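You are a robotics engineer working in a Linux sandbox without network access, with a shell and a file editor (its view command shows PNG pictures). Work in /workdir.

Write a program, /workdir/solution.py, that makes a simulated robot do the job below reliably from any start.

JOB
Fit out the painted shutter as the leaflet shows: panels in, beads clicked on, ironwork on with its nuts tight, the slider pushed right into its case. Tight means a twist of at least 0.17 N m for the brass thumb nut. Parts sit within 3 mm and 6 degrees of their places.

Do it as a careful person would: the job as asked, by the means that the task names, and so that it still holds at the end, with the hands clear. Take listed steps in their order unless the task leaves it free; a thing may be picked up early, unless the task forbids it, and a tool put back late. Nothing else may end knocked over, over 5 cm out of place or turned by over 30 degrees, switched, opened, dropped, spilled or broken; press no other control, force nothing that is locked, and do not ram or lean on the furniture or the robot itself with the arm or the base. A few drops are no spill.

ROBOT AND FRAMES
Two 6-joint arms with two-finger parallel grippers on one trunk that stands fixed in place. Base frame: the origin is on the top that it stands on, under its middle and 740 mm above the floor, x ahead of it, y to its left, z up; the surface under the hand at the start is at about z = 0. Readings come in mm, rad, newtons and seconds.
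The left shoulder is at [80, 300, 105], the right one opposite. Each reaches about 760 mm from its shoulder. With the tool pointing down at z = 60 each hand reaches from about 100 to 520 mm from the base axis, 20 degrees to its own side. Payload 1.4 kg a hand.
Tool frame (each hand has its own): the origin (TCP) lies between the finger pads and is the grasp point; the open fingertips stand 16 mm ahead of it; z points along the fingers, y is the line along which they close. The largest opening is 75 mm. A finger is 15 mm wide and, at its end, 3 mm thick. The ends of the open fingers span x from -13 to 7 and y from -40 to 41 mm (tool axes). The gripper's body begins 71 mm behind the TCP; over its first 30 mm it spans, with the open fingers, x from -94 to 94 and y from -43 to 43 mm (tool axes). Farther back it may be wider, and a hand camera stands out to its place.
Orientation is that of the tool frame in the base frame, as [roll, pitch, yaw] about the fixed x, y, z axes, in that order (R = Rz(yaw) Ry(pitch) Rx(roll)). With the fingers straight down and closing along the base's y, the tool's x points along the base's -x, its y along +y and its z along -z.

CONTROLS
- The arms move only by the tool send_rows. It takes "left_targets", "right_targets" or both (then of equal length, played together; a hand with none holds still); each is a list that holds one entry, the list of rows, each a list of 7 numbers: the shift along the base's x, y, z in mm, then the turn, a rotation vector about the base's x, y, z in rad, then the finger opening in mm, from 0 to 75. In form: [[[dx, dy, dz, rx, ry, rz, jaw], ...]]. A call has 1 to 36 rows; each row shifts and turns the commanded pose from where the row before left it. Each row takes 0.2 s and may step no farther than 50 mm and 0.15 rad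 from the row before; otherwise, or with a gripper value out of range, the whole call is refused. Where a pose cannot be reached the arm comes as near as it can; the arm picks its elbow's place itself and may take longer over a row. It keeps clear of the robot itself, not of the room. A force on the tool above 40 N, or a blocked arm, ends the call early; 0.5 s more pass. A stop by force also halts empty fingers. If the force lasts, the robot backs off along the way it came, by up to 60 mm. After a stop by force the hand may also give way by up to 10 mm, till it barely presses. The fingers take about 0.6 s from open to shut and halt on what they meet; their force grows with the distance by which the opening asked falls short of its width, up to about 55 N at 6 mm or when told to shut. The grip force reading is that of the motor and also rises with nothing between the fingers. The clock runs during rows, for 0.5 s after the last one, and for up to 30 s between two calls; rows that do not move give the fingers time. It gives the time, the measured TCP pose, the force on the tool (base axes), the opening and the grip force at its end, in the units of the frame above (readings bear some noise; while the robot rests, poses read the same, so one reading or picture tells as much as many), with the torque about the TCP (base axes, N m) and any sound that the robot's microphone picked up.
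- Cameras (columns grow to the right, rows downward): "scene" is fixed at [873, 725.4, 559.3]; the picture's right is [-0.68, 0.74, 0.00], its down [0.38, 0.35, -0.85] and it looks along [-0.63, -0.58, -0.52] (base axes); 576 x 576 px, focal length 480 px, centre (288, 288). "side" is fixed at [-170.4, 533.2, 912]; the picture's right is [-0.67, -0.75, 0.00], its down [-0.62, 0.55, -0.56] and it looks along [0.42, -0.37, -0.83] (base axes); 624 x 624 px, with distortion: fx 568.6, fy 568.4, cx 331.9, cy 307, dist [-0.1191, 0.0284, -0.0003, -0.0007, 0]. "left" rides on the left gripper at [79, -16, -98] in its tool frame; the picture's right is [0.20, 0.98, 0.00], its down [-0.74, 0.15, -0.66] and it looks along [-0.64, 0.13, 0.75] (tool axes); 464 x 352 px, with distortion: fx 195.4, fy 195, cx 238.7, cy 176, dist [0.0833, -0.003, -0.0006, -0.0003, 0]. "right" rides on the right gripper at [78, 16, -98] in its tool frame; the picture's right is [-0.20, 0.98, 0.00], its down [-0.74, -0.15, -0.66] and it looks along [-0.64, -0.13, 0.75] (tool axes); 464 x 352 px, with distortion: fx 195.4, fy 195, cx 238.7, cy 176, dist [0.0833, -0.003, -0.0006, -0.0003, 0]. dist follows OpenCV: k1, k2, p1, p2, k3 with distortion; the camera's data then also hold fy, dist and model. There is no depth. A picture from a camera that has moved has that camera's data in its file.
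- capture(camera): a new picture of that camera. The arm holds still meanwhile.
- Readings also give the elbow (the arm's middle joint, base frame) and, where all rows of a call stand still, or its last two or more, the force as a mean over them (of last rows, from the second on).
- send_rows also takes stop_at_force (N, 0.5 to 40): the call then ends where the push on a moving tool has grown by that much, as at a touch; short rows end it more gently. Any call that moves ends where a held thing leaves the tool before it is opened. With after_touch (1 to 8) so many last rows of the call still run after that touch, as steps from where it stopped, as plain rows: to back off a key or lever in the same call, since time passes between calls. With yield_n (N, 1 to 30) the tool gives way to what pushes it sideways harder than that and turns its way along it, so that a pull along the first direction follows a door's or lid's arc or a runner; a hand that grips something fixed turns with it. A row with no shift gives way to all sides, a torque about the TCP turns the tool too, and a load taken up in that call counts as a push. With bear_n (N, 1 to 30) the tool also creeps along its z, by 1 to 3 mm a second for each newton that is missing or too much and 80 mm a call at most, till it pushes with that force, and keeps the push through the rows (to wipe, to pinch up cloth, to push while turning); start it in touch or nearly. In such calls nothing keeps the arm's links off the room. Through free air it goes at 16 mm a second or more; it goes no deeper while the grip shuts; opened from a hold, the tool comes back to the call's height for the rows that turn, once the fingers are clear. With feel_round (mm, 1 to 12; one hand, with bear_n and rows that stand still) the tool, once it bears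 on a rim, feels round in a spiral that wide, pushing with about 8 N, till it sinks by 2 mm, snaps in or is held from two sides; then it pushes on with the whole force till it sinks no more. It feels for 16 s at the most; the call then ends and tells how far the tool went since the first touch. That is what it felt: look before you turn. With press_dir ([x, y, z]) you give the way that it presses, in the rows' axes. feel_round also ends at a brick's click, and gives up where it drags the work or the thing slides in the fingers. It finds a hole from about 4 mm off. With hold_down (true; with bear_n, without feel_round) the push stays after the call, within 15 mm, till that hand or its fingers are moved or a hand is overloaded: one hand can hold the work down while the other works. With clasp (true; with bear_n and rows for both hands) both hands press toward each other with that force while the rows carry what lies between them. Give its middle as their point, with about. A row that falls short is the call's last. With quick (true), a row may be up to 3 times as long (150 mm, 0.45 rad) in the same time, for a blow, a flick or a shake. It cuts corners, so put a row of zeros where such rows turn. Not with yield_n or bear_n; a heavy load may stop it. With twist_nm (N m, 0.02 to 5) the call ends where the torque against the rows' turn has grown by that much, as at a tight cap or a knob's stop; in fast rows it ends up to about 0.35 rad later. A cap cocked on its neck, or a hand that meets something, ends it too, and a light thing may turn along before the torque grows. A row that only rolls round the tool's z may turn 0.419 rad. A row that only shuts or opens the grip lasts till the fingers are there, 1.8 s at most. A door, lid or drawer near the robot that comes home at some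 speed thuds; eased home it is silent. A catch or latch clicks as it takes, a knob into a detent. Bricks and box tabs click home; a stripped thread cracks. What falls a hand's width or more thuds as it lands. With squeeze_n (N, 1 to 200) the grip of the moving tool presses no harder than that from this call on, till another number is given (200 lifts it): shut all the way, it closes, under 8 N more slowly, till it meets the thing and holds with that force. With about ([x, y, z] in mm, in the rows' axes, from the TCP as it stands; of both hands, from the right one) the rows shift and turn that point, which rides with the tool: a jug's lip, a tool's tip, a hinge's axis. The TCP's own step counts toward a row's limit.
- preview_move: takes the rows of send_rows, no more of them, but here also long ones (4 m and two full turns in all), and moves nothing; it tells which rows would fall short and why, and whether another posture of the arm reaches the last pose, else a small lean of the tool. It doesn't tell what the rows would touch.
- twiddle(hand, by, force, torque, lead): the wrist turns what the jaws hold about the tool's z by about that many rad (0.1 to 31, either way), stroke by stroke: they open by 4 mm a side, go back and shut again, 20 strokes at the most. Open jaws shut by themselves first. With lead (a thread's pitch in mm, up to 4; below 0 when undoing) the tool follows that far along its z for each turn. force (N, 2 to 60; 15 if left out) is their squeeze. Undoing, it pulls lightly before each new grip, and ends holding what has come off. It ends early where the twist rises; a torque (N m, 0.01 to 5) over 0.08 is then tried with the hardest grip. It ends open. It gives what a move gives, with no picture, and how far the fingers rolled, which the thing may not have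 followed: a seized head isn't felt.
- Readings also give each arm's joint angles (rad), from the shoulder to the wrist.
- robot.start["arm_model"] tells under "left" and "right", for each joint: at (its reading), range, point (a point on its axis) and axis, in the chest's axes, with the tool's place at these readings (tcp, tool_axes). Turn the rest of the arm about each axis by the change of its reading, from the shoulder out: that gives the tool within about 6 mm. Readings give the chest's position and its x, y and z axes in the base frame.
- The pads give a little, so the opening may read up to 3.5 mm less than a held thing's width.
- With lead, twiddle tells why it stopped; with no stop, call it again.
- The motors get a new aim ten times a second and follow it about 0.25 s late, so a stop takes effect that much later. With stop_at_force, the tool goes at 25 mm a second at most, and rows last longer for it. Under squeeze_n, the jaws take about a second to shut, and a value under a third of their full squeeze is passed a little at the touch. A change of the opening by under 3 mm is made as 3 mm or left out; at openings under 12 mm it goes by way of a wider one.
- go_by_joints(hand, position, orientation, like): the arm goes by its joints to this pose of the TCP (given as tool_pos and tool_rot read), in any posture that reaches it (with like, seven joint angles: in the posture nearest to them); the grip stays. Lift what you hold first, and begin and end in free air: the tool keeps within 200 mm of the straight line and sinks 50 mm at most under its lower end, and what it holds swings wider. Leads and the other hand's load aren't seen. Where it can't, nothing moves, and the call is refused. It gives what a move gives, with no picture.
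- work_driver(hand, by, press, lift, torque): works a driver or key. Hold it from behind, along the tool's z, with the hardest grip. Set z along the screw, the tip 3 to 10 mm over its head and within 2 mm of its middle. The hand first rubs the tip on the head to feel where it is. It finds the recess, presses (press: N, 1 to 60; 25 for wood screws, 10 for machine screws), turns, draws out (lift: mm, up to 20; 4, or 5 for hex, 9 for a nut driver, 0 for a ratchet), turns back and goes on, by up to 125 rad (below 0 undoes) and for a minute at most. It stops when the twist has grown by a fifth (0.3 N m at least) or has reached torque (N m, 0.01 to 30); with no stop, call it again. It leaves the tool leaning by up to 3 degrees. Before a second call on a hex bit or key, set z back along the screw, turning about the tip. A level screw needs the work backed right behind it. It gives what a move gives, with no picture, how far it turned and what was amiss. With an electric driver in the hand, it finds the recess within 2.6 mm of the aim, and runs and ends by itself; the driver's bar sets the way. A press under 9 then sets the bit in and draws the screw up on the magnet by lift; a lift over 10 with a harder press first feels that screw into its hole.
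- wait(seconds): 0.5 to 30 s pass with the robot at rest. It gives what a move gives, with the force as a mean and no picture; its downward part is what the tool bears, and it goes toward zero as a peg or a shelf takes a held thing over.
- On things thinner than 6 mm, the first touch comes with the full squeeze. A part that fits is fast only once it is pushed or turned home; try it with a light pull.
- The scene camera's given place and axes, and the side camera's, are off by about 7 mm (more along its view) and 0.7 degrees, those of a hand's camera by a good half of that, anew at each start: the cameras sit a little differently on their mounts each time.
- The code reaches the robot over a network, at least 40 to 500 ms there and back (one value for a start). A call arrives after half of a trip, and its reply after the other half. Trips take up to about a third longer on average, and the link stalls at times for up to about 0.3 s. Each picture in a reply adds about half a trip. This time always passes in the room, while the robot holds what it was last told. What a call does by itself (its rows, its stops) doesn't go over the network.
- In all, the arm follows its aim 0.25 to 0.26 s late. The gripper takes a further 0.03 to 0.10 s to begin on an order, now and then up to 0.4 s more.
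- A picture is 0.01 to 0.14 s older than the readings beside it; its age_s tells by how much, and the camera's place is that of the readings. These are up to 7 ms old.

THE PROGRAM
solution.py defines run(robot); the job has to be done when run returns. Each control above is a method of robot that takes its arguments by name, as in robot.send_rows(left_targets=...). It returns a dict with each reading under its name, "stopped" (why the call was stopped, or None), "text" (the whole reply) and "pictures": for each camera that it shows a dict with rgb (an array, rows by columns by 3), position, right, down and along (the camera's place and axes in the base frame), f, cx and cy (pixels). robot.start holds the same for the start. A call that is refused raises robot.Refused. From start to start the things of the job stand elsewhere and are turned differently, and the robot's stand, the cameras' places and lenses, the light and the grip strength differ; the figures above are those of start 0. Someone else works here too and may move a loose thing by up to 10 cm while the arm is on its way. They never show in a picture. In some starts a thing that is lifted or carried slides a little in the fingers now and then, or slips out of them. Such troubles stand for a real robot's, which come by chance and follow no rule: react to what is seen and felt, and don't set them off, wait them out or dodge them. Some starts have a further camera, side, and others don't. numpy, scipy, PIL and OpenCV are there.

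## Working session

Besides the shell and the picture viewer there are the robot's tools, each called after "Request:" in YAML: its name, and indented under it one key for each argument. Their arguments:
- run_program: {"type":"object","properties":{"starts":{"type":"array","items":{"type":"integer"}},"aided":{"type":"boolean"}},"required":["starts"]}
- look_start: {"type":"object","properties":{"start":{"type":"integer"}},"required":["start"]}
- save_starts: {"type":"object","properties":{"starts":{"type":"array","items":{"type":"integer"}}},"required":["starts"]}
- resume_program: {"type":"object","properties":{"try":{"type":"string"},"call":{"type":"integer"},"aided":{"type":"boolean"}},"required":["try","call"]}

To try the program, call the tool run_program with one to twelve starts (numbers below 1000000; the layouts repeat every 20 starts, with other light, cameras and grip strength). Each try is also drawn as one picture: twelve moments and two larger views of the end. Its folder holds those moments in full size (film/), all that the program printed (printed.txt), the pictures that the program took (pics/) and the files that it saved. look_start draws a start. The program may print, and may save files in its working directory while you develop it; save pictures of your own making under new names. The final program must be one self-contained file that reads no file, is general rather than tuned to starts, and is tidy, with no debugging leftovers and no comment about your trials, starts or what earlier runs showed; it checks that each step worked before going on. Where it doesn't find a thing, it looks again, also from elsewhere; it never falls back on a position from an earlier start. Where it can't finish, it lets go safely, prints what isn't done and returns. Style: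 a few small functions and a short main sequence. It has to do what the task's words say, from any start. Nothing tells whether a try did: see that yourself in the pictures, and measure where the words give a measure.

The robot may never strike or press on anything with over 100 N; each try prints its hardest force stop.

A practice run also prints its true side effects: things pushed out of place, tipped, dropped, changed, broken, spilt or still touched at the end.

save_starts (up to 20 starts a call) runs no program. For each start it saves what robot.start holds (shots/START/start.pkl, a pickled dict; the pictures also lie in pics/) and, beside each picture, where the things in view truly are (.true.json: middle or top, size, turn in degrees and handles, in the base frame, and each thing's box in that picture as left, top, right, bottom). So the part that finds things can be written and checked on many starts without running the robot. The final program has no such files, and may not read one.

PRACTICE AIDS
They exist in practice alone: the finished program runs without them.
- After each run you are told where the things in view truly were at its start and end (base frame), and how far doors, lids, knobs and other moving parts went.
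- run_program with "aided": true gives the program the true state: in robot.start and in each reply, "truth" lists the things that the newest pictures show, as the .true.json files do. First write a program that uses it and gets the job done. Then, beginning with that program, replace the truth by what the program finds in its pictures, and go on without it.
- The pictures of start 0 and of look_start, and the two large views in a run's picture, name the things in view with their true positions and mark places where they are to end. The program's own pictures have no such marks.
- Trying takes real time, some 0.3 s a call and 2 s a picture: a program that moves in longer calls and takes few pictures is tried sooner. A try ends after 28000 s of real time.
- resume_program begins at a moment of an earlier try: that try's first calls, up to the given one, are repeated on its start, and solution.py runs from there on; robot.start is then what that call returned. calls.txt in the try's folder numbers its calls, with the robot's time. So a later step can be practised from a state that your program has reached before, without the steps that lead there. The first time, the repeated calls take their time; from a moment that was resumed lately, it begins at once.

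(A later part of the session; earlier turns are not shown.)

Request:
resume_program:
  try: "028_start217"
  call: 71
  aided: true

```text
start 217: the program ran to its end; ended at 201 s after 18 calls; force stops 0; side effects: sh hinge1 is still touched; picture: runs/033_start217/film.png
truly, at the start (base frame, mm): orange shutter panel middle [221.0, 202.0, 20.0], turned -170.0 degrees; orange shutter panel middle [370.0, 241.0, 17.0], turned -113.0 degrees; black shutter hinge middle [511.0, 201.0, 17.0], turned 68.0 degrees; black shutter hinge middle [481.0, 85.0, 17.0], turned 68.0 degrees; black bow handle middle [512.0, -130.0, 31.0], turned -90.0 degrees; black tower bolt case middle [512.0, -339.0, 18.0], turned -90.0 degrees; tower bolt slider middle [512.0, -552.0, 26.0], turned -90.0 degrees; long teal bead strip middle [302.0, -540.0, 16.0], turned -90.0 degrees; long teal bead strip middle [350.0, -540.0, 16.0], turned -90.0 degrees; long teal bead strip middle [398.0, -540.0, 16.0], turned -90.0 degrees; long teal bead strip middle [446.0, -540.0, 16.0], turned -90.0 degrees; short teal bead strip middle [140.0, -69.0, 12.0], turned -81.0 degrees; short teal bead strip middle [207.0, 7.0, 16.0], turned -100.0 degrees; short teal bead strip middle [361.0, 55.0, 16.0], turned -90.0 degrees; short teal bead strip middle [361.0, 8.0, 16.0], turned -90.0 degrees; brass thumb nut middle [238.0, -663.0, 19.0], turned -151.0 degrees
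truly, at the end (base frame, mm): orange shutter panel middle [220.0, 202.0, 20.0], turned -170.0 degrees; orange shutter panel middle [369.0, 241.0, 17.0], turned -113.0 degrees; black shutter hinge middle [510.0, 201.0, 17.0], turned 68.0 degrees; black shutter hinge middle [448.0, 97.0, 64.0], turned 69.0 degrees; black bow handle middle [511.0, -130.0, 31.0], turned -90.0 degrees; black tower bolt case middle [512.0, -339.0, 18.0], turned -90.0 degrees; tower bolt slider middle [512.0, -552.0, 26.0], turned -90.0 degrees; long teal bead strip middle [302.0, -540.0, 16.0], turned -90.0 degrees; long teal bead strip middle [350.0, -540.0, 16.0], turned -90.0 degrees; long teal bead strip middle [398.0, -540.0, 16.0], turned -90.0 degrees; long teal bead strip middle [446.0, -540.0, 16.0], turned -90.0 degrees; short teal bead strip middle [326.0, -90.0, 44.0], turned 90.0 degrees; short teal bead strip middle [206.0, 7.0, 16.0], turned -99.0 degrees; short teal bead strip middle [360.0, 55.0, 16.0], turned -90.0 degrees; short teal bead strip middle [360.0, 8.0, 16.0], turned -90.0 degrees; brass thumb nut middle [238.0, -663.0, 19.0], turned -150.0 degrees
[0, 0, 0] 0 [454.5, 88.6, 27.1] [1.1, -0.5, 4.1] 15.0 ([481.0, 86.0, 17.0], 0) 
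[0, 0, 0] 27 [463.0, 87.8, 28.3] [2.0, -0.8, 0.7] 27.0 ([493.0, 78.0, 17.0], 0) 
[0, 0, -2] 27 [462.5, 87.1, 26.6] [1.9, -0.4, 0.4] 27.0 ([493.0, 79.0, 17.0], 0) 
[0, 0, -2] 27 [462.7, 87.0, 25.5] [1.0, -0.2, 1.5] 27.0 ([492.0, 79.0, 17.0], 0) 
[0, 0, -2] 27 [463.5, 88.2, 25.1] [1.6, -0.7, 3.6] 27.0 ([492.0, 79.0, 17.0], 0) 
[0, 0, 2] 27 [463.4, 88.4, 25.5] [2.4, -1.2, 3.4] 27.0 ([492.0, 79.0, 17.0], 0) 
[0, 0, 0] 0 [463.5, 88.1, 26.9] [1.3, -1.3, 3.2] 15.0 ([495.0, 93.0, 17.0], 0) 
[0, 0, 30] 0 [452.3, 85.4, 46.4] [-0.8, -0.2, -2.0] 15.0 ([482.0, 91.0, 33.0], 3) 
[-30, 0, 30] 0 [420.8, 88.7, 77.6] [0.3, 0.4, -1.6] 15.0 ([448.0, 97.0, 64.0], 3)
```

```bash
cd /workdir && for d in runs/*start17 runs/*start37 runs/*start57 runs/*start77 runs/*start97 runs/*start117; do f=$d/say.txt; [ -f $f ] || f=$d/printed.txt; [ -f $f ] && { echo $d; grep -A7 "^hinge.*(15[0-9][. ][0-9]* *3[12][0-9]" $f | grep "^hinge\|at grip" | cut -c1-130 | head -3; }; done 2>/dev/null | head -40
```

```text
runs/007_start17
runs/008_start17
hinge 360 right tilt 30 cost 1.0 (154.9 320.9 8.9 0.0 0.0 68.4) -> (103.1 -125.0 36.7 0.0 0.0 -90.0)
hinge 372 right tilt 31 cost 1.0 (156.1 320.6 7.3 0.2 -1.0 68.2) -> (103.1 -125.0 36.7 0.0 0.0 -90.0)
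hinge 385 right tilt 31 cost 1.0 (156.4 320.3 7.3 0.6 -1.1 67.8) -> (103.1 -125.0 36.7 0.0 0.0 -90.0)
runs/010_start17
hinge 381 right tilt 30 cost 1.0 (153.4 321.4 9.0 0.0 -0.0 68.3) -> (103.1 -125.0 36.7 0.0 0.0 -90.0)
  at grip (-0.2 -0.4 0.7 -0.0 -0.2 0.1) width 15.0 (-0.4 0.6 0.4 -0.2 -0.3 0.0)
runs/015_start17
runs/012_start37
hinge 355 right tilt 35 cost 1.7 (155.0 320.7 8.9 0.0 0.1 68.3) -> (103.1 -125.0 36.7 0.0 0.0 -90.0)
  at grip (2.0 2.1 0.9 -0.5 0.6 0.3) width 0.0 (0.2 1.4 0.0 -0.5 0.4 0.2)
hinge 376 left tilt 20 cost 3.6 (213.1 317.7 8.3 -0.5 -0.4 3.9) -> (0.0 240.0 9.0 -0.0 -0.0 -90.0)
runs/013_start37
hinge 32 right tilt 35 cost 1.6 (153.1 321.2 9.0 0.0 -0.0 68.5) -> (103.1 -125.0 36.7 0.0 0.0 -90.0)
  at grip (2.3 1.2 0.9 -0.4 0.3 0.4) width 0.0 (1.3 0.3 1.2 -0.0 0.2 0.2)
hinge 53 left tilt 20 cost 3.7 (203.6 316.8 7.0 -0.1 -1.7 12.4) -> (-90.0 320.0 9.0 0.0 0.0 -45.0)
runs/016_start57
hinge 404 right tilt 35 cost 1.5 (152.9 321.0 8.9 0.0 0.0 68.8) -> (103.1 -125.0 36.7 0.0 0.0 -90.0)
  at grip (-0.1 0.6 0.4 -0.1 -0.2 -0.3) width 14.8 (-0.3 0.2 0.4 0.1 -0.2 -0.2)
runs/024_start117
runs/025_start117
hinge 348 right tilt 35 cost 1.7 (154.9 320.8 8.9 -0.0 0.0 68.4) -> (103.1 -125.0 36.7 0.0 0.0 -90.0)
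  at grip (-0.3 -0.4 0.6 0.3 0.0 -0.0) width 14.8 (0.1 -0.9 -0.1 0.3 0.1 0.4)
runs/026_start117
hinge 30 right tilt 35 cost 1.7 (155.0 320.8 8.9 -0.0 0.0 68.4) -> (103.1 -125.0 36.7 0.0 0.0 -90.0)
  at grip (-0.1 0.2 0.4 0.1 0.0 -0.0) width 14.8 (-0.2 -0.3 0.7 0.2 -0.5 -0.1)
```

```bash
cd /workdir && wc -l src/*.py && cat src/a_model.py
```

```text
   269 src/a_model.py
   454 src/b_vision.py
   311 src/c_arm.py
   245 src/d_plan.py
    73 src/dev.py
   532 src/e_job.py
    15 src/f_run.py
    92 src/vis0.py
  1991 total
"""Fits out the painted shutter: panels, beads, ironwork, nuts and slider.

All poses are 4 x 4 matrices in mm, in shutter axes: the origin lies on the bench under the shutter's
middle, x points toward the hinge side, z up. A part's own origin is the middle of its underside, with
x along its length. The hand cameras fit edge models of the shutter and the parts to each picture;
every such fit also refines a model of the arm's errors.
"""
import copy
import itertools

import cv2
import numpy as np
from numpy.linalg import inv, norm
from scipy.ndimage import map_coordinates
from scipy.optimize import linprog
from scipy.spatial import ConvexHull
from scipy.spatial.transform import Rotation

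# ---------------------------------------------------------------- poses


def shift(x, y, z):
    T = np.eye(4)
    T[:3, 3] = x, y, z
    return T


def turn(axis, angle):
    T, i, j = np.eye(4), (axis + 1) % 3, (axis + 2) % 3
    T[i, i] = T[j, j] = np.cos(angle)
    T[j, i], T[i, j] = np.sin(angle), -np.sin(angle)
    return T


def spot(x, y, z, degrees=0):
    return shift(x, y, z) @ turn(2, np.radians(degrees))


def from_vector(d):
    T = shift(*d[:3])
    T[:3, :3] = cv2.Rodrigues(np.array(d[3:], float))[0]
    return T


def to_vector(T):
    return np.r_[T[:3, 3], Rotation.from_matrix(T[:3, :3]).as_rotvec()]


def carry(T, points):
    return np.asarray(points) @ T[:3, :3].T + T[:3, 3]


def unit(v):
    return v / np.maximum(norm(v, axis=-1, keepdims=True), 1e-9)


def ramp(value, zero, one):
    return ((value - zero) / (one - zero)).clip(0, 1)


def spread(mm, degrees):
    """Standard deviations of a pose, as six numbers."""
    return np.r_[np.broadcast_to(mm, 3), np.radians(np.broadcast_to(degrees, 3))]


def heading(T):
    return np.degrees(np.arctan2(T[1, 0], T[0, 0]))


def apart(A, B):
    """How far the origins of two poses, and points 50 mm from them, lie apart."""
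    return norm(to_vector(inv(A) @ B) * (1, 1, 1, 50, 50, 50))


# ---------------------------------------------------------------- shapes

ANY, RED, PLY, TEAL, ORANGE, BLACK, BRASS, STEEL, BENCH = range(9)
# Weighted log brightness, log red / green and log blue / green of each material.
COLOURS = np.array([[2.05, .17, -.27], [1.98, .60, -.32], [2.20, .16, -.34], [2.18, -.40, -.03],
                    [2.02, .60, -.60], [1.72, .06, -.06], [1.95, .33, -1.2], [2.05, .08, -.10],
                    [2.05, .18, -.26]])
BOARD_RGB = np.array([157, 133, 92])
BOARD, TOP, PLATE = 9.0, 36.7, 3.0    # heights of the board, of the shutter's face and of an iron plate


def box(xs, ys, zs):
    return np.array(list(itertools.product(xs, ys, zs)), float)


def rod(a, b, radius, sides=16):
    axis = unit(np.subtract(b, a))
    u = unit(np.cross(axis, (0, 1, 0) if abs(axis[1]) < .9 else (1, 0, 0)))
    t = np.arange(sides) * 2 * np.pi / sides
    ring = radius * (1 + 3.3 / sides ** 2) * (np.outer(np.cos(t), u) + np.outer(np.sin(t), np.cross(axis, u)))
    return np.vstack([ring + a, ring + b])


class Shape:
    """Convex solids, each (corners, material), and upright holes, each (x, y, radius), in its plate."""

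    def __init__(self, solids, holes=()):
        self.solids, self.holes = solids, holes
        self.corners = np.vstack([corners for corners, _ in solids])
        self.materials = np.array([material for _, material in solids])
        planes, first, ends, faces = [], [], [], []
        for corners, _ in solids:
            hull = ConvexHull(corners)
            sides, face = np.unique(hull.equations.round(4) + 0., axis=0, return_inverse=True)
            first.append(sum(map(len, planes)))
            planes.append(sides)
            face = face.ravel() + first[-1]
            for (f, k), g in np.ndenumerate(hull.neighbors):
                if g > f and face[f] != face[g]:
                    ends.append(corners[np.delete(hull.simplices[f], k)])
                    faces.append((face[f], face[g]))
        self.planes, self.first = np.vstack(planes), np.array(first)
        self.ends, self.faces = np.array(ends), np.array(faces)
        self.radius = norm(self.corners, axis=1).max()
        self.middle = (self.corners.min(0) + self.corners.max(0)) / 2
        skin = np.linspace(self.ends[:, 0], self.ends[:, 1], 15).reshape(-1, 3)
        self.skin = skin[np.unique((skin // 9).astype(int), axis=0, return_index=True)[1]]

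    def hit(self, eye, rays):
        """Multiple of each ray at which it first meets the shape, and the material and the normal there."""
        slope = (rays @ self.planes[:, :3].T + 1e-12).astype(np.float32)
        t = -(self.planes[:, :3] @ eye + self.planes[:, 3]).astype(np.float32) / slope
        enter = np.maximum.reduceat(np.where(slope < 0, t, -1e9), self.first, 1)
        leave = np.minimum.reduceat(np.where(slope > 0, t, 1e9), self.first, 1)
        enter[(enter > leave) | (enter < 0)] = 1e9
        depth = enter.min(1)
        return depth, self.materials[enter.argmin(1)], self.planes[abs(t - depth[:, None]).argmin(1), :3]

    def distance(self, points):
        heights = (points @ self.planes[:, :3].T + self.planes[:, 3]).astype(np.float32)
        return np.maximum.reduceat(heights, self.first, 1).min(1)


STUDS = [(88.3, 125), (88.3, -125), (-93, 175), (-93, 15), (-93, -45)]
PINS = [(88.3, 151), (88.3, 99), (88.3, -99), (88.3, -151), (-77, -165), (-109, -165)]


def shutter_shape():
    """The frame with its rebates, tongues, studs and pins, on its board on the bench."""
    solids = []
    for zs, x, y in (((TOP - 10, TOP), 46, 55.8), ((BOARD, TOP - 10), 37.4, 47.4)):
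        solids += [(box((s * x, s * 125), (-200, 200), zs), RED) for s in (1, -1)]
        solids += [(box((-x, x), ys, zs), RED) for ys in ((-200, -85 - y), (y - 85, 85 - y), (85 + y, 200))]
    for middle, s in itertools.product((85, -85), (1, -1)):
        solids += [(box((s * 47.6, s * 52.4), (middle - 58.5, middle + 58.5), (TOP, TOP + 4.8)), PLY),
                   (box((-29.7, 29.7), (middle + s * 57.6, middle + s * 62.4), (TOP, TOP + 4.8)), PLY),
                   (box((s * 85, s * 137), (2 * middle, 2.5 * middle), (BOARD, BOARD + 10)), PLY)]
    solids += [(rod((x, y, TOP), (x, y, TOP + 13.5), 2.7, 8), STEEL) for x, y in STUDS]
    solids += [(rod((x, y, TOP), (x, y, TOP + 6.6), 2.1, 8), STEEL) for x, y in PINS]
    return Shape(solids + [(box((-149.7, 229.2), (-449, 449), (0, BOARD)), PLY),
                           (box((-900, 900), (-1500, 1500), (-50, 0)), BENCH)])


def bead_shape(length):
    return Shape([(box((.4 - length / 2, length / 2 - .4), (-8.55, 8.55), (.6, 13.1)), TEAL)])


BOW = [(-57, 0, 6), (-40, 0, 25), (-20, 0, 36.8), (20, 0, 36.8), (40, 0, 25), (57, 0, 6)]
SHUTTER = shutter_shape()
SHAPES = {
    "panel": Shape([(box((-54.9, 54.9), (-45, 45), (1.2, 9.3)), ORANGE),
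                    (box((-30, 30), (-20.2, 20.2), (9.3, 20.5)), ORANGE)]),
    "long bead": bead_shape(138),
    "short bead": bead_shape(80),
    "hinge": Shape([(box((-36, 36), (-37, 22), (0, PLATE)), BLACK), (box((-25, 25), (22, 29), (0, PLATE)), BLACK),
                    (rod((-25, 29.6, 7.6), (25, 29.6, 7.6), 7.3), BLACK)],
                   [(0, -14.8, 3.6), (26, -14.8, 3), (-26, -14.8, 3)]),
    "case": Shape([(box((-84, 84), (-22, 22), (0, 3.4)), BLACK),
                   (box((-29, 84), (-8.6, 8.6), (3.4, 18)), BLACK)],
                  [(-69, 0, 3.7), (51, 16, 3.1), (51, -16, 3.1)]),
    "handle": Shape([(box((s * 52, s * 95), (-13, 13), (0, PLATE)), BLACK) for s in (1, -1)]
                    + [(rod(a, b, 5.1, 12), BLACK) for a, b in zip(BOW, BOW[1:])],
                    [(80, 0, 3.6), (-80, 0, 3.6)]),
    "nut": Shape([(rod((0, 0, 8), (0, 0, 19.6), 11.7, 24), BRASS), (rod((0, 0, 0), (0, 0, 8), 7.5), BRASS),
                  (rod((0, 0, -.1), (0, 0, 19.7), 2.7, 12), ANY)]),
    "slider": Shape([(box((-62, 62), (-5, 5), (0, 10)), STEEL),
                     (np.vstack([rod((-41.5, 0, 20.7), (-41.5, 0, 31), 7.8),
                                 rod((-41.5, 0, 31), (-41.5, 0, 33.6), 5.2)]), BRASS)]),
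}
# The leaflet's steps, in order: each kind of part with its places.
STEPS = {
    "panel": [spot(0, y, TOP - 10, 90) for y in (85, -85)],
    "long bead": [spot(x, y, TOP, 90) for y in (85, -85) for x in (50, -50)],
    "short bead": [spot(0, y, TOP) for y in (-145, -25, 25, 145)],
    "hinge": [spot(103.1, y, TOP, -90) for y in (-125, 125)],
    "case": [spot(-93, -114, TOP, -90)],
    "handle": [spot(-93, 95, TOP, -90)],
    "nut": [spot(x, y, TOP + PLATE) for x, y in STUDS],
    "slider": [spot(-93, -150, TOP + 3.8, -90)],
}
UP, OUTSIDE = np.array([0., 0, 1]), np.array([0., -1, 0])
# For each kind: the side it comes from, how far from its place it first meets something, and how far when it is in.
ENTRIES = {"panel": (UP, 11, 0), "long bead": (UP, 5, 0), "short bead": (UP, 13.5, 0), "hinge": (UP, 13.5, 0),
           "case": (UP, 13.5, 0), "handle": (UP, 13.5, 0), "nut": (UP, 10.5, 4.2), "slider": (OUTSIDE, 110.5, 0)}
TWO_WAY = ("panel", "long bead", "short bead", "handle", "nut")    # alike after half a turn
# The stances in which parts may lie besides upright, as degrees of roll about their x.
ROLLS = {"long bead": (90, -90, 180), "short bead": (90, -90, 180), "handle": (102,), "nut": (62, 90, 180),
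         "slider": (82, -82)}


def rolled(kind, degrees):
    return shift(*SHAPES[kind].middle) @ turn(0, np.radians(degrees)) @ shift(*-SHAPES[kind].middle)


def laid(kind, roll):
    """A part's pose when it is rolled so and touches the level 0."""
    corners = SHAPES[kind].corners
    return shift(0, 0, corners[:, 2].min() - carry(rolled(kind, roll), corners)[:, 2].min()) @ rolled(kind, roll)


def stance(kind, pose):
    """The roll of the stance that is nearest to a pose."""
    return max((0, *ROLLS.get(kind, ())), key=lambda roll: (pose @ rolled(kind, -roll))[2, 2])


def variants(kind, pose):
    """The poses in which a part is the same as in this one."""
    turns = range(0, 360, 20) if kind == "nut" else (0, 180) if kind in TWO_WAY else [0]
    return [pose @ spot(0, 0, 0, degrees) for degrees in turns]


def nearest_alike(kind, pose, other):
    """Of the poses that look like this one, the nearest to another.

    A bead's groove is too faint to see; where all else is even, the bead is taken to have tipped outward.
    """
    alike = variants(kind, pose) + (variants(kind, pose @ rolled(kind, 180)) if "bead" in kind else [])
    return max(alike, key=lambda p: np.trace(p[:3, :3].T @ other[:3, :3]) + .3 * p[:2, 2] @ unit(p[:2, 3]))


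def way_to_go(kind, pose, place):
    """How far a part is from its place along its way in; infinite where it is off that way."""
    out, miss = ENTRIES[kind][0], (pose - place)[:3, 3]
    askew = min(norm(to_vector(inv(p) @ pose)[3:]) for p in variants(kind, place))
    return miss @ out if norm(np.cross(miss, out)) < (9 if kind == "slider" else 4.5) and askew < .25 else np.inf


def entered(kind, pose, place):
    return way_to_go(kind, pose, place) < ENTRIES[kind][1] - 2


class Trouble(Exception):
    """A step did not work out."""


class Part:
    """A part where it is believed to be; a held part's pose is relative to the tool."""

    def __init__(self, kind, pose, score=0.):
        self.kind, self.shape, self.pose, self.score = kind, SHAPES[kind], pose, score
        self.fitted = self.whole = self.sure = self.studied = False

    def middle(self):
        return carry(self.pose, self.shape.middle)

    def level(self):
        return (self.pose @ rolled(self.kind, -stance(self.kind, self.pose)))[2, 2] > np.cos(.04)

    def core(self):
        return carry(self.pose, .7 * self.shape.skin + .3 * self.shape.middle)

    def overlaps(self, other):
        return any(p.shape.distance(carry(inv(p.pose), q.core())).min() < 0 for p, q in ((self, other), (other, self)))
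```

```bash
cd /workdir && cat src/d_plan.py
```

```text
# ---------------------------------------------------------------- planning

# The leaflet on its stand behind the board, and the wall at the bench's end.
ROOM = Shape([(np.vstack([box((240, 440), (-245, 245), [0]), box([340], (-245, 245), [290])]), ANY),
              (box((-900, 900), (-900, -765), (0, 900)), ANY)])
# The arms' feet and the camera mast, in the robot's axes.
TRUNK = Shape([(rod((60, y, 0), (60, y, 170), 48), ANY) for y in (300, -300)]
              + [(box((25, 97), (y - 102, y + 102), (0, 8)), ANY) for y in (300, -300)]
              + [(rod((0, 0, 0), (0, 0, 55), 55), ANY), (rod((0, 0, 0), (0, 0, 600), 25), ANY)])
LANDMARKS = np.vstack([box((-125, 0, 125), range(-200, 201, 100), [TOP]), box((-150, 229), (-449, 449), [BOARD])])

RELAY = 2.5      # the cost of setting a part down on its way
CRAMPED = 4      # the cost of a grip where the hand grazes something
SLIDE = 122      # how far outside its place the slider starts
# Ways to push a bead along: the degrees by which the pad faces off the wall, the fingers' opening and the cost.
SHOVES = [(20, 56, 0), (40, 34, .7), (65, 26, 1.5), (0, 0, 3)]
# A part that is let go this many degrees from a stance topples into it.
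LEAN = {"long bead": 30, "short bead": 30, "handle": 28, "nut": 14, "slider": 13}


class Grip:
    """A way to hold a part: the pads' place, the tool's turn and tilt when the part is rolled so, and the width held.

    A makeshift grip serves to move a part, but not to fit it.
    """

    def __init__(self, point, roll, degrees, tilt, width, cost, makeshift):
        self.tilt, self.makeshift = tilt, makeshift
        self.pose = (shift(*point) @ turn(0, -np.radians(roll)) @ spot(0, 0, 0, degrees) @ turn(1, -np.radians(tilt))
                     @ DOWN @ shift(0, 0, -9))
        self.width, self.opening = width, width + (9 if makeshift else 12)
        self.cost = cost + (tilt / (50 if abs(roll) > 30 else 30)) ** 2


def grips(point, turns, width, cost=0., tilts=range(-20, 41, 5), roll=0, makeshift=False):
    return [Grip(point, roll, degrees, tilt, width, cost, makeshift) for degrees in turns for tilt in tilts]


ALONG, ACROSS, WIDE = (0, 180), (90, 270), range(-45, 46, 5)
# Tilts for turning a nut, with their costs: the nearer the wrist is to being over it, the less the arm has to swing.
TURNING = {-20: 5, -10: 3, 0: 1.2, 10: 0, 20: 0, 30: 1}


def bead_grips(end):
    """Grips on a bead's middle, in each stance; for tight spots also ones near its ends and leaning aside."""
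    ways = []
    for y, z, width, roll in ((0, 10.5, 18, 0), (9.5, 7, 14, 90), (-9.5, 7, 14, -90), (0, -1, 18, 180)):
        ways += grips((0, y, z), ALONG, width, roll=roll)
        for x, lean in itertools.product((0, end, -end), (0, 12, -12)):
            ways += grips((x, y, z if roll else z + 2), ALONG, width, 1 + abs(lean) / 15, WIDE[::3], roll + lean, True)
    return ways


GRIPS = {"panel": grips((0, 0, 20), ALONG, 40) + grips((0, 0, 20), ACROSS, 60, .3),
         "long bead": bead_grips(52),
         "short bead": bead_grips(33),
         "hinge": (grips((0, 29.6, 12), ALONG, 15) + grips((0, 29.6, 11), ACROSS, 51, .3)
                   + grips((0, 27, 9.8), [90], 51, 1, range(-10, 31, 10), -50, True)),
         "case": grips((5, 0, 14), ALONG, 17),
         "handle": (grips((0, 0, 33), ALONG, 10) + grips((28, 0, 30), ALONG, 10, 1) + grips((-28, 0, 30), ALONG, 10, 1)
                    + grips((0, 3, 36.3), ALONG, 10, tilts=WIDE, roll=102)),
         "nut": ([g for tilt, cost in TURNING.items() for g in grips((0, 0, 15), range(0, 360, 20), 24, cost, [tilt])]
                 + grips((0, 0, 15), range(0, 360, 20), 24, tilts=(-20, 0), makeshift=True)
                 + grips((0, 1, 13.8), ACROSS, 24, tilts=WIDE, roll=90)
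                 + grips((0, 2, 9.8), ALONG, 20, 1, WIDE, 90)
                 + grips((0, 0, 9), ACROSS, 24, tilts=WIDE, roll=180)
                 + grips((0, 0, 9), (0, 30, 60, 120, 150, 180, 210, 240, 300, 330), 24, tilts=[0], roll=180)),
         "slider": (grips((-41.5, 0, 28), range(0, 360, 30), 15.5, tilts=(0, 10, 20, 30))
                    + grips((-41.5, 2, 26.5), ACROSS, 15.5, tilts=WIDE, roll=82)
                    + grips((-41.5, -2, 26.5), ACROSS, 15.5, tilts=WIDE, roll=-82))}


# A finger at several heights z of the tool: how far it reaches back along x, and how thick it is.
SECTIONS = ((13, -6, 3), (7, -12, 4.5), (0, -20, 6), (-12, -31, 8), (-30, -48, 15), (-52, -55, 25))
FINGER = Shape([(np.vstack([box((5, back), (0, thick), [z]) for z, back, thick in some]), BLACK)
                for some in (SECTIONS[:4], SECTIONS[3:])])


def hand_points(opening):
    """Points (x, y, z, radius) that cover the fingers, the hand, its camera and the wrist, in tool axes."""
    points = [(x, s * (opening / 2 + t), z, 0) for z, back, thick in SECTIONS for x in np.linspace(5, back, 3)
              for t in (0, thick) for s in (1, -1)]
    points += [(x, y, -83, 13) for x in np.linspace(opening / 3 - 108, 0, 4) for y in (-40, 0, 40)]
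    return np.array(points + [(79, 16, -98, 20), (79, -16, -98, 20), (-44, 0, -130, 45)])


def clearance(arm, tool, opening, parts, load=None):
    """Least distance of the hand, the wrist and a part in the hand from all else."""
    hand = hand_points(opening)
    wrist = tool @ inv(FLANGE) @ turn(2, -arm.angles(tool)[5])
    points = np.vstack([carry(tool, hand[:, :3]), carry(wrist, [(55, 0, 0), (0, 0, 74)])])
    radii = np.r_[hand[:, 3], 50, 50]
    if load:
        points = np.vstack([points, carry(tool @ load.pose, load.shape.skin)])
        radii = np.r_[radii, np.zeros(len(load.shape.skin))]
    things = [(SHUTTER, np.eye(4)), (ROOM, np.eye(4)), (TRUNK, arm.stand @ inv(arm.foot))]
    near = [(p.shape, p.pose) for p in parts if norm(p.pose[:3, 3] - tool[:3, 3]) < p.shape.radius + 130]
    gaps = [(shape.distance(carry(inv(pose), points)) - radii).min() for shape, pose in things + near]
    if near:
        x, y, z = carry(inv(tool), np.vstack([carry(pose, shape.skin) for shape, pose in near])).T
        gaps.append(FINGER.distance(np.c_[x, abs(y) - opening / 2, z]).min())
    return min(gaps)


def reach_cost(arm, tools):
    """0 where tool poses, and those a little above them, are well within reach; more toward its limits."""
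    there, above = arm.angles(tools), arm.angles(shift(0, 0, 20) @ tools)
    spare = np.minimum(arm.slack(there), arm.slack(above))
    return np.where(spare > .015, 2 * ramp(spare, .15, .015) ** 2 + 5 * stretch(above), np.inf)


def sight_cost(arm, tools):
    """1 where the hand's camera, at these tool poses, sees no landmark to tell its place by; else 0."""
    x, y, z, _ = np.moveaxis(inv(tools @ arm.mount) @ np.c_[LANDMARKS, np.ones(len(LANDMARKS))].T, -2, 0)
    return 1 - ((abs(x) < z) & (y > -.8 * z) & (y < .35 * z)).any(-1)


def room_cost(arm, tool, opening, parts):
    gap = clearance(arm, shift(0, 0, 6) @ tool, opening, parts)
    cost = CRAMPED * ramp(gap, 6, 0) + 20 * ramp(gap, 0, -10) + 2 * sum(apart(tool, bad) < 12 for bad in arm.shunned)
    return cost if arm.reaches(tool) else np.inf


def cheapest(choices, extra):
    """The least (cost, choice) of such pairs after a dearer reckoning adds extra(*choice) to each."""
    best = np.inf, None
    for cost, choice in sorted(choices, key=lambda pair: pair[0]):
        if cost >= best[0]:
            break
        best = min(best, (cost + extra(*choice), choice), key=lambda pair: pair[0])
    return best


def stroke(arm, place, tilt, parts):
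    """The longest run of tool poses, turning clockwise, along which a hand so tilted can turn a nut on its stud."""
    facing, runs = spot(*place[:3, 3], np.degrees(np.arctan2(*(place - arm.stand)[1::-1, 3]))), [[]]
    for grip in grips((0, 0, 18), range(140, -141, -7), 24, tilts=[tilt]):
        tool = facing @ grip.pose
        above = arm.angles(shift(0, 0, 15) @ tool)
        if (arm.slack(above) > .06 and stretch(above) < .25
                and clearance(arm, tool, 34, parts) > 1 and arm.reaches(tool)):
            runs[-1].append(tool)
        else:
            runs.append([])
    return max((run for run in runs if len(run) > 4), key=len, default=[])


def stroke_cost(run, tools):
    """The cost of putting a nut on with these tool poses: the more of the run is left from there, the less."""
    alike = np.einsum("aij,bij->ab", tools[:, :3, :3], np.reshape(run, (-1, 4, 4))[:, :3, :3]) > 2.994
    return np.where(alike, 40 / np.arange(len(run), 0, -1), np.inf).min(1, initial=np.inf)


def transfer(arms, kind, source, places, parts, final=False):
    """The cheapest way (cost, (arm, grip, pose)) for one hand to bring a part from a pose to one of some places."""
    ways = [g for g in GRIPS[kind] if source[2] @ g.pose[:, 2] < -.65
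            and places[0][2] @ g.pose[:, 2] < (-.7 if final else -.2) and not (final and g.makeshift)]
    poses, choices = np.array([g.pose for g in ways]), []
    for arm in arms if ways else []:
        take = reach_cost(arm, source @ poses) + sight_cost(arm, source @ poses)
        take += [g.cost + 6 * (abs(source[2] @ g.pose[:, 1]) > .5) for g in ways]
        if take.min() == np.inf:
            continue
        for pose in places:
            cost = take + reach_cost(arm, pose @ poses) + sight_cost(arm, pose @ poses)
            if final and kind == "slider":
                cost += reach_cost(arm, pose @ shift(SLIDE, 0, 0) @ poses)
            if final and kind == "nut":
                cost += np.min([stroke_cost(run, pose @ poses) for run in arm.strokes.values()], 0)
            choices += [(c, (arm, g, pose)) for c, g in zip(cost, ways) if c < np.inf]
    return cheapest(choices, lambda arm, g, pose: sum(room_cost(arm, p @ g.pose, g.opening, parts) for p in (source, pose)))


def shove(arms, bead, parts):
    """The cheapest way (cost, (arm, tool poses, opening)) for a finger's pad to push a bead's end aslant, off a wall."""
    corners, choices = carry(bead.pose, bead.shape.corners), []
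    floor = corners[:, 2].min()
    for arm, end, side, (degrees, opening, cost) in itertools.product(arms, (0, 180), (1, -1), SHOVES):
        along = spot(*bead.middle()[:2], floor + 19, heading(bead.pose) + end)
        length, width, _ = carry(inv(along), corners).max(0)
        hand = spot(0, side * degrees / 20, 0, side * degrees) @ spot(opening / 2, 5 * side, 0, 90 * side) @ DOWN
        tools = np.array([arm.leaned(along @ shift(x - length, (y - width) * side, 0) @ hand)
                          for x, y in ((-8, 3.5), (0, 3.5), (48, 30))])
        blocked = np.cumsum(abs(ground(carry(along, box(length + np.arange(5, 55, 5), [0], [0])), parts) - floor) > 3) > 0
        choices.append((reach_cost(arm, tools).max() + blocked.mean() + cost, (arm, tools, opening)))

    def cramp(arm, tools, opening):
        return room_cost(arm, shift(0, 0, -5) @ tools[0], opening, parts) + room_cost(arm, tools[-1], opening, parts) / 10

    return cheapest(choices, cramp)


def free_spots(arms, kind, roll, parts, margin=2):
    """Level places, clear of all else and away from the arms' feet, where a part can lie in a stance."""
    corners = carry(laid(kind, roll), SHAPES[kind].corners)
    low, high = corners.min(0) - margin, corners.max(0) + margin
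    sole = box(*(np.linspace(low[i], high[i], int((high[i] - low[i]) / 7) + 2) for i in (0, 1)), [3])
    things = [(p.shape, p.pose) for p in parts] + [(TRUNK, arms[0].stand @ inv(arms[0].foot))]
    for x, y in itertools.product((-215, -185, -90, 0, 90, 180), range(-400, 401, 40)):
        if min(norm(arm.stand[:2, 3] - (x, y)) for arm in arms) < 190:
            continue
        z = ground(np.array([[x, y, 0.]]))[0]
        for degrees in [0] if kind == "nut" else range(0, 180, 45):
            above = carry(spot(x, y, z, degrees), sole)
            if (SHUTTER.distance(above - (0, 0, 4)).max() < 0 and SHUTTER.distance(above).min() > 1.5
                    and all(thing.distance(carry(inv(there), np.vstack([above, above + 24 * UP]))).min() > 12
                            for thing, there in things)):
                yield from (spot(x, y, z, degrees + more) for more in range(0, 360, 45 if kind == "nut" else 180))


def toppling(kind, roll):
    """The next stance on the way to upright, and the roll at which the part is let go to fall into it."""
    toward = 90 if roll == 180 else 0
    return toward, toward + np.sign(roll) * LEAN.get(kind, 0)


def plan(arms, part, place, parts):
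    """The next move (cost, (arm, grip, pose)) for a part: to its place, or first to a spot on the way there."""
    kind, roll, others = part.kind, stance(part.kind, part.pose), [p for p in parts if p is not part]

    def onward(ground_pose, lying):
        source, (toward, held_at) = ground_pose @ laid(kind, lying), toppling(kind, lying)
        if lying:
            cost = transfer(arms, kind, source, [ground_pose @ laid(kind, held_at)], others)[0]
            return cost + RELAY + onward(ground_pose, toward)
        return min(transfer(arms, kind, source, variants(kind, place), others, True)[0], 2 * RELAY if roll else np.inf)

    for arm in arms if kind == "nut" else []:
        arm.strokes = {tilt: stroke(arm, place, tilt, others) for tilt in TURNING}
    if entered(kind, part.pose, place):
        return transfer(arms, kind, part.pose, [min(variants(kind, place), key=lambda p: apart(p, part.pose))], others, True)
    best = transfer(arms, kind, part.pose, variants(kind, place), others, True)
    slant = np.degrees(np.arctan2(*part.pose[2, 1:3]))
    for lying, held_at, enough in (*toppling(kind, roll), RELAY), (roll, roll or slant / 2, 12):
        moves = []
        for pose in free_spots(arms, kind, lying, others, 8 if roll or "bead" in kind else 2) if best[0] > enough else []:
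            cost, move = transfer(arms, kind, part.pose, [pose @ laid(kind, held_at)], others)
            way = sum(norm((pose - end)[:2, 3]) for end in (part.pose, place))
            moves.append((cost + RELAY + way / 1000, (move, pose)))
        cost, choice = cheapest(moves, lambda _, pose: onward(pose, lying))
        if cost < best[0]:
            best = cost, choice[0]
    return best
```

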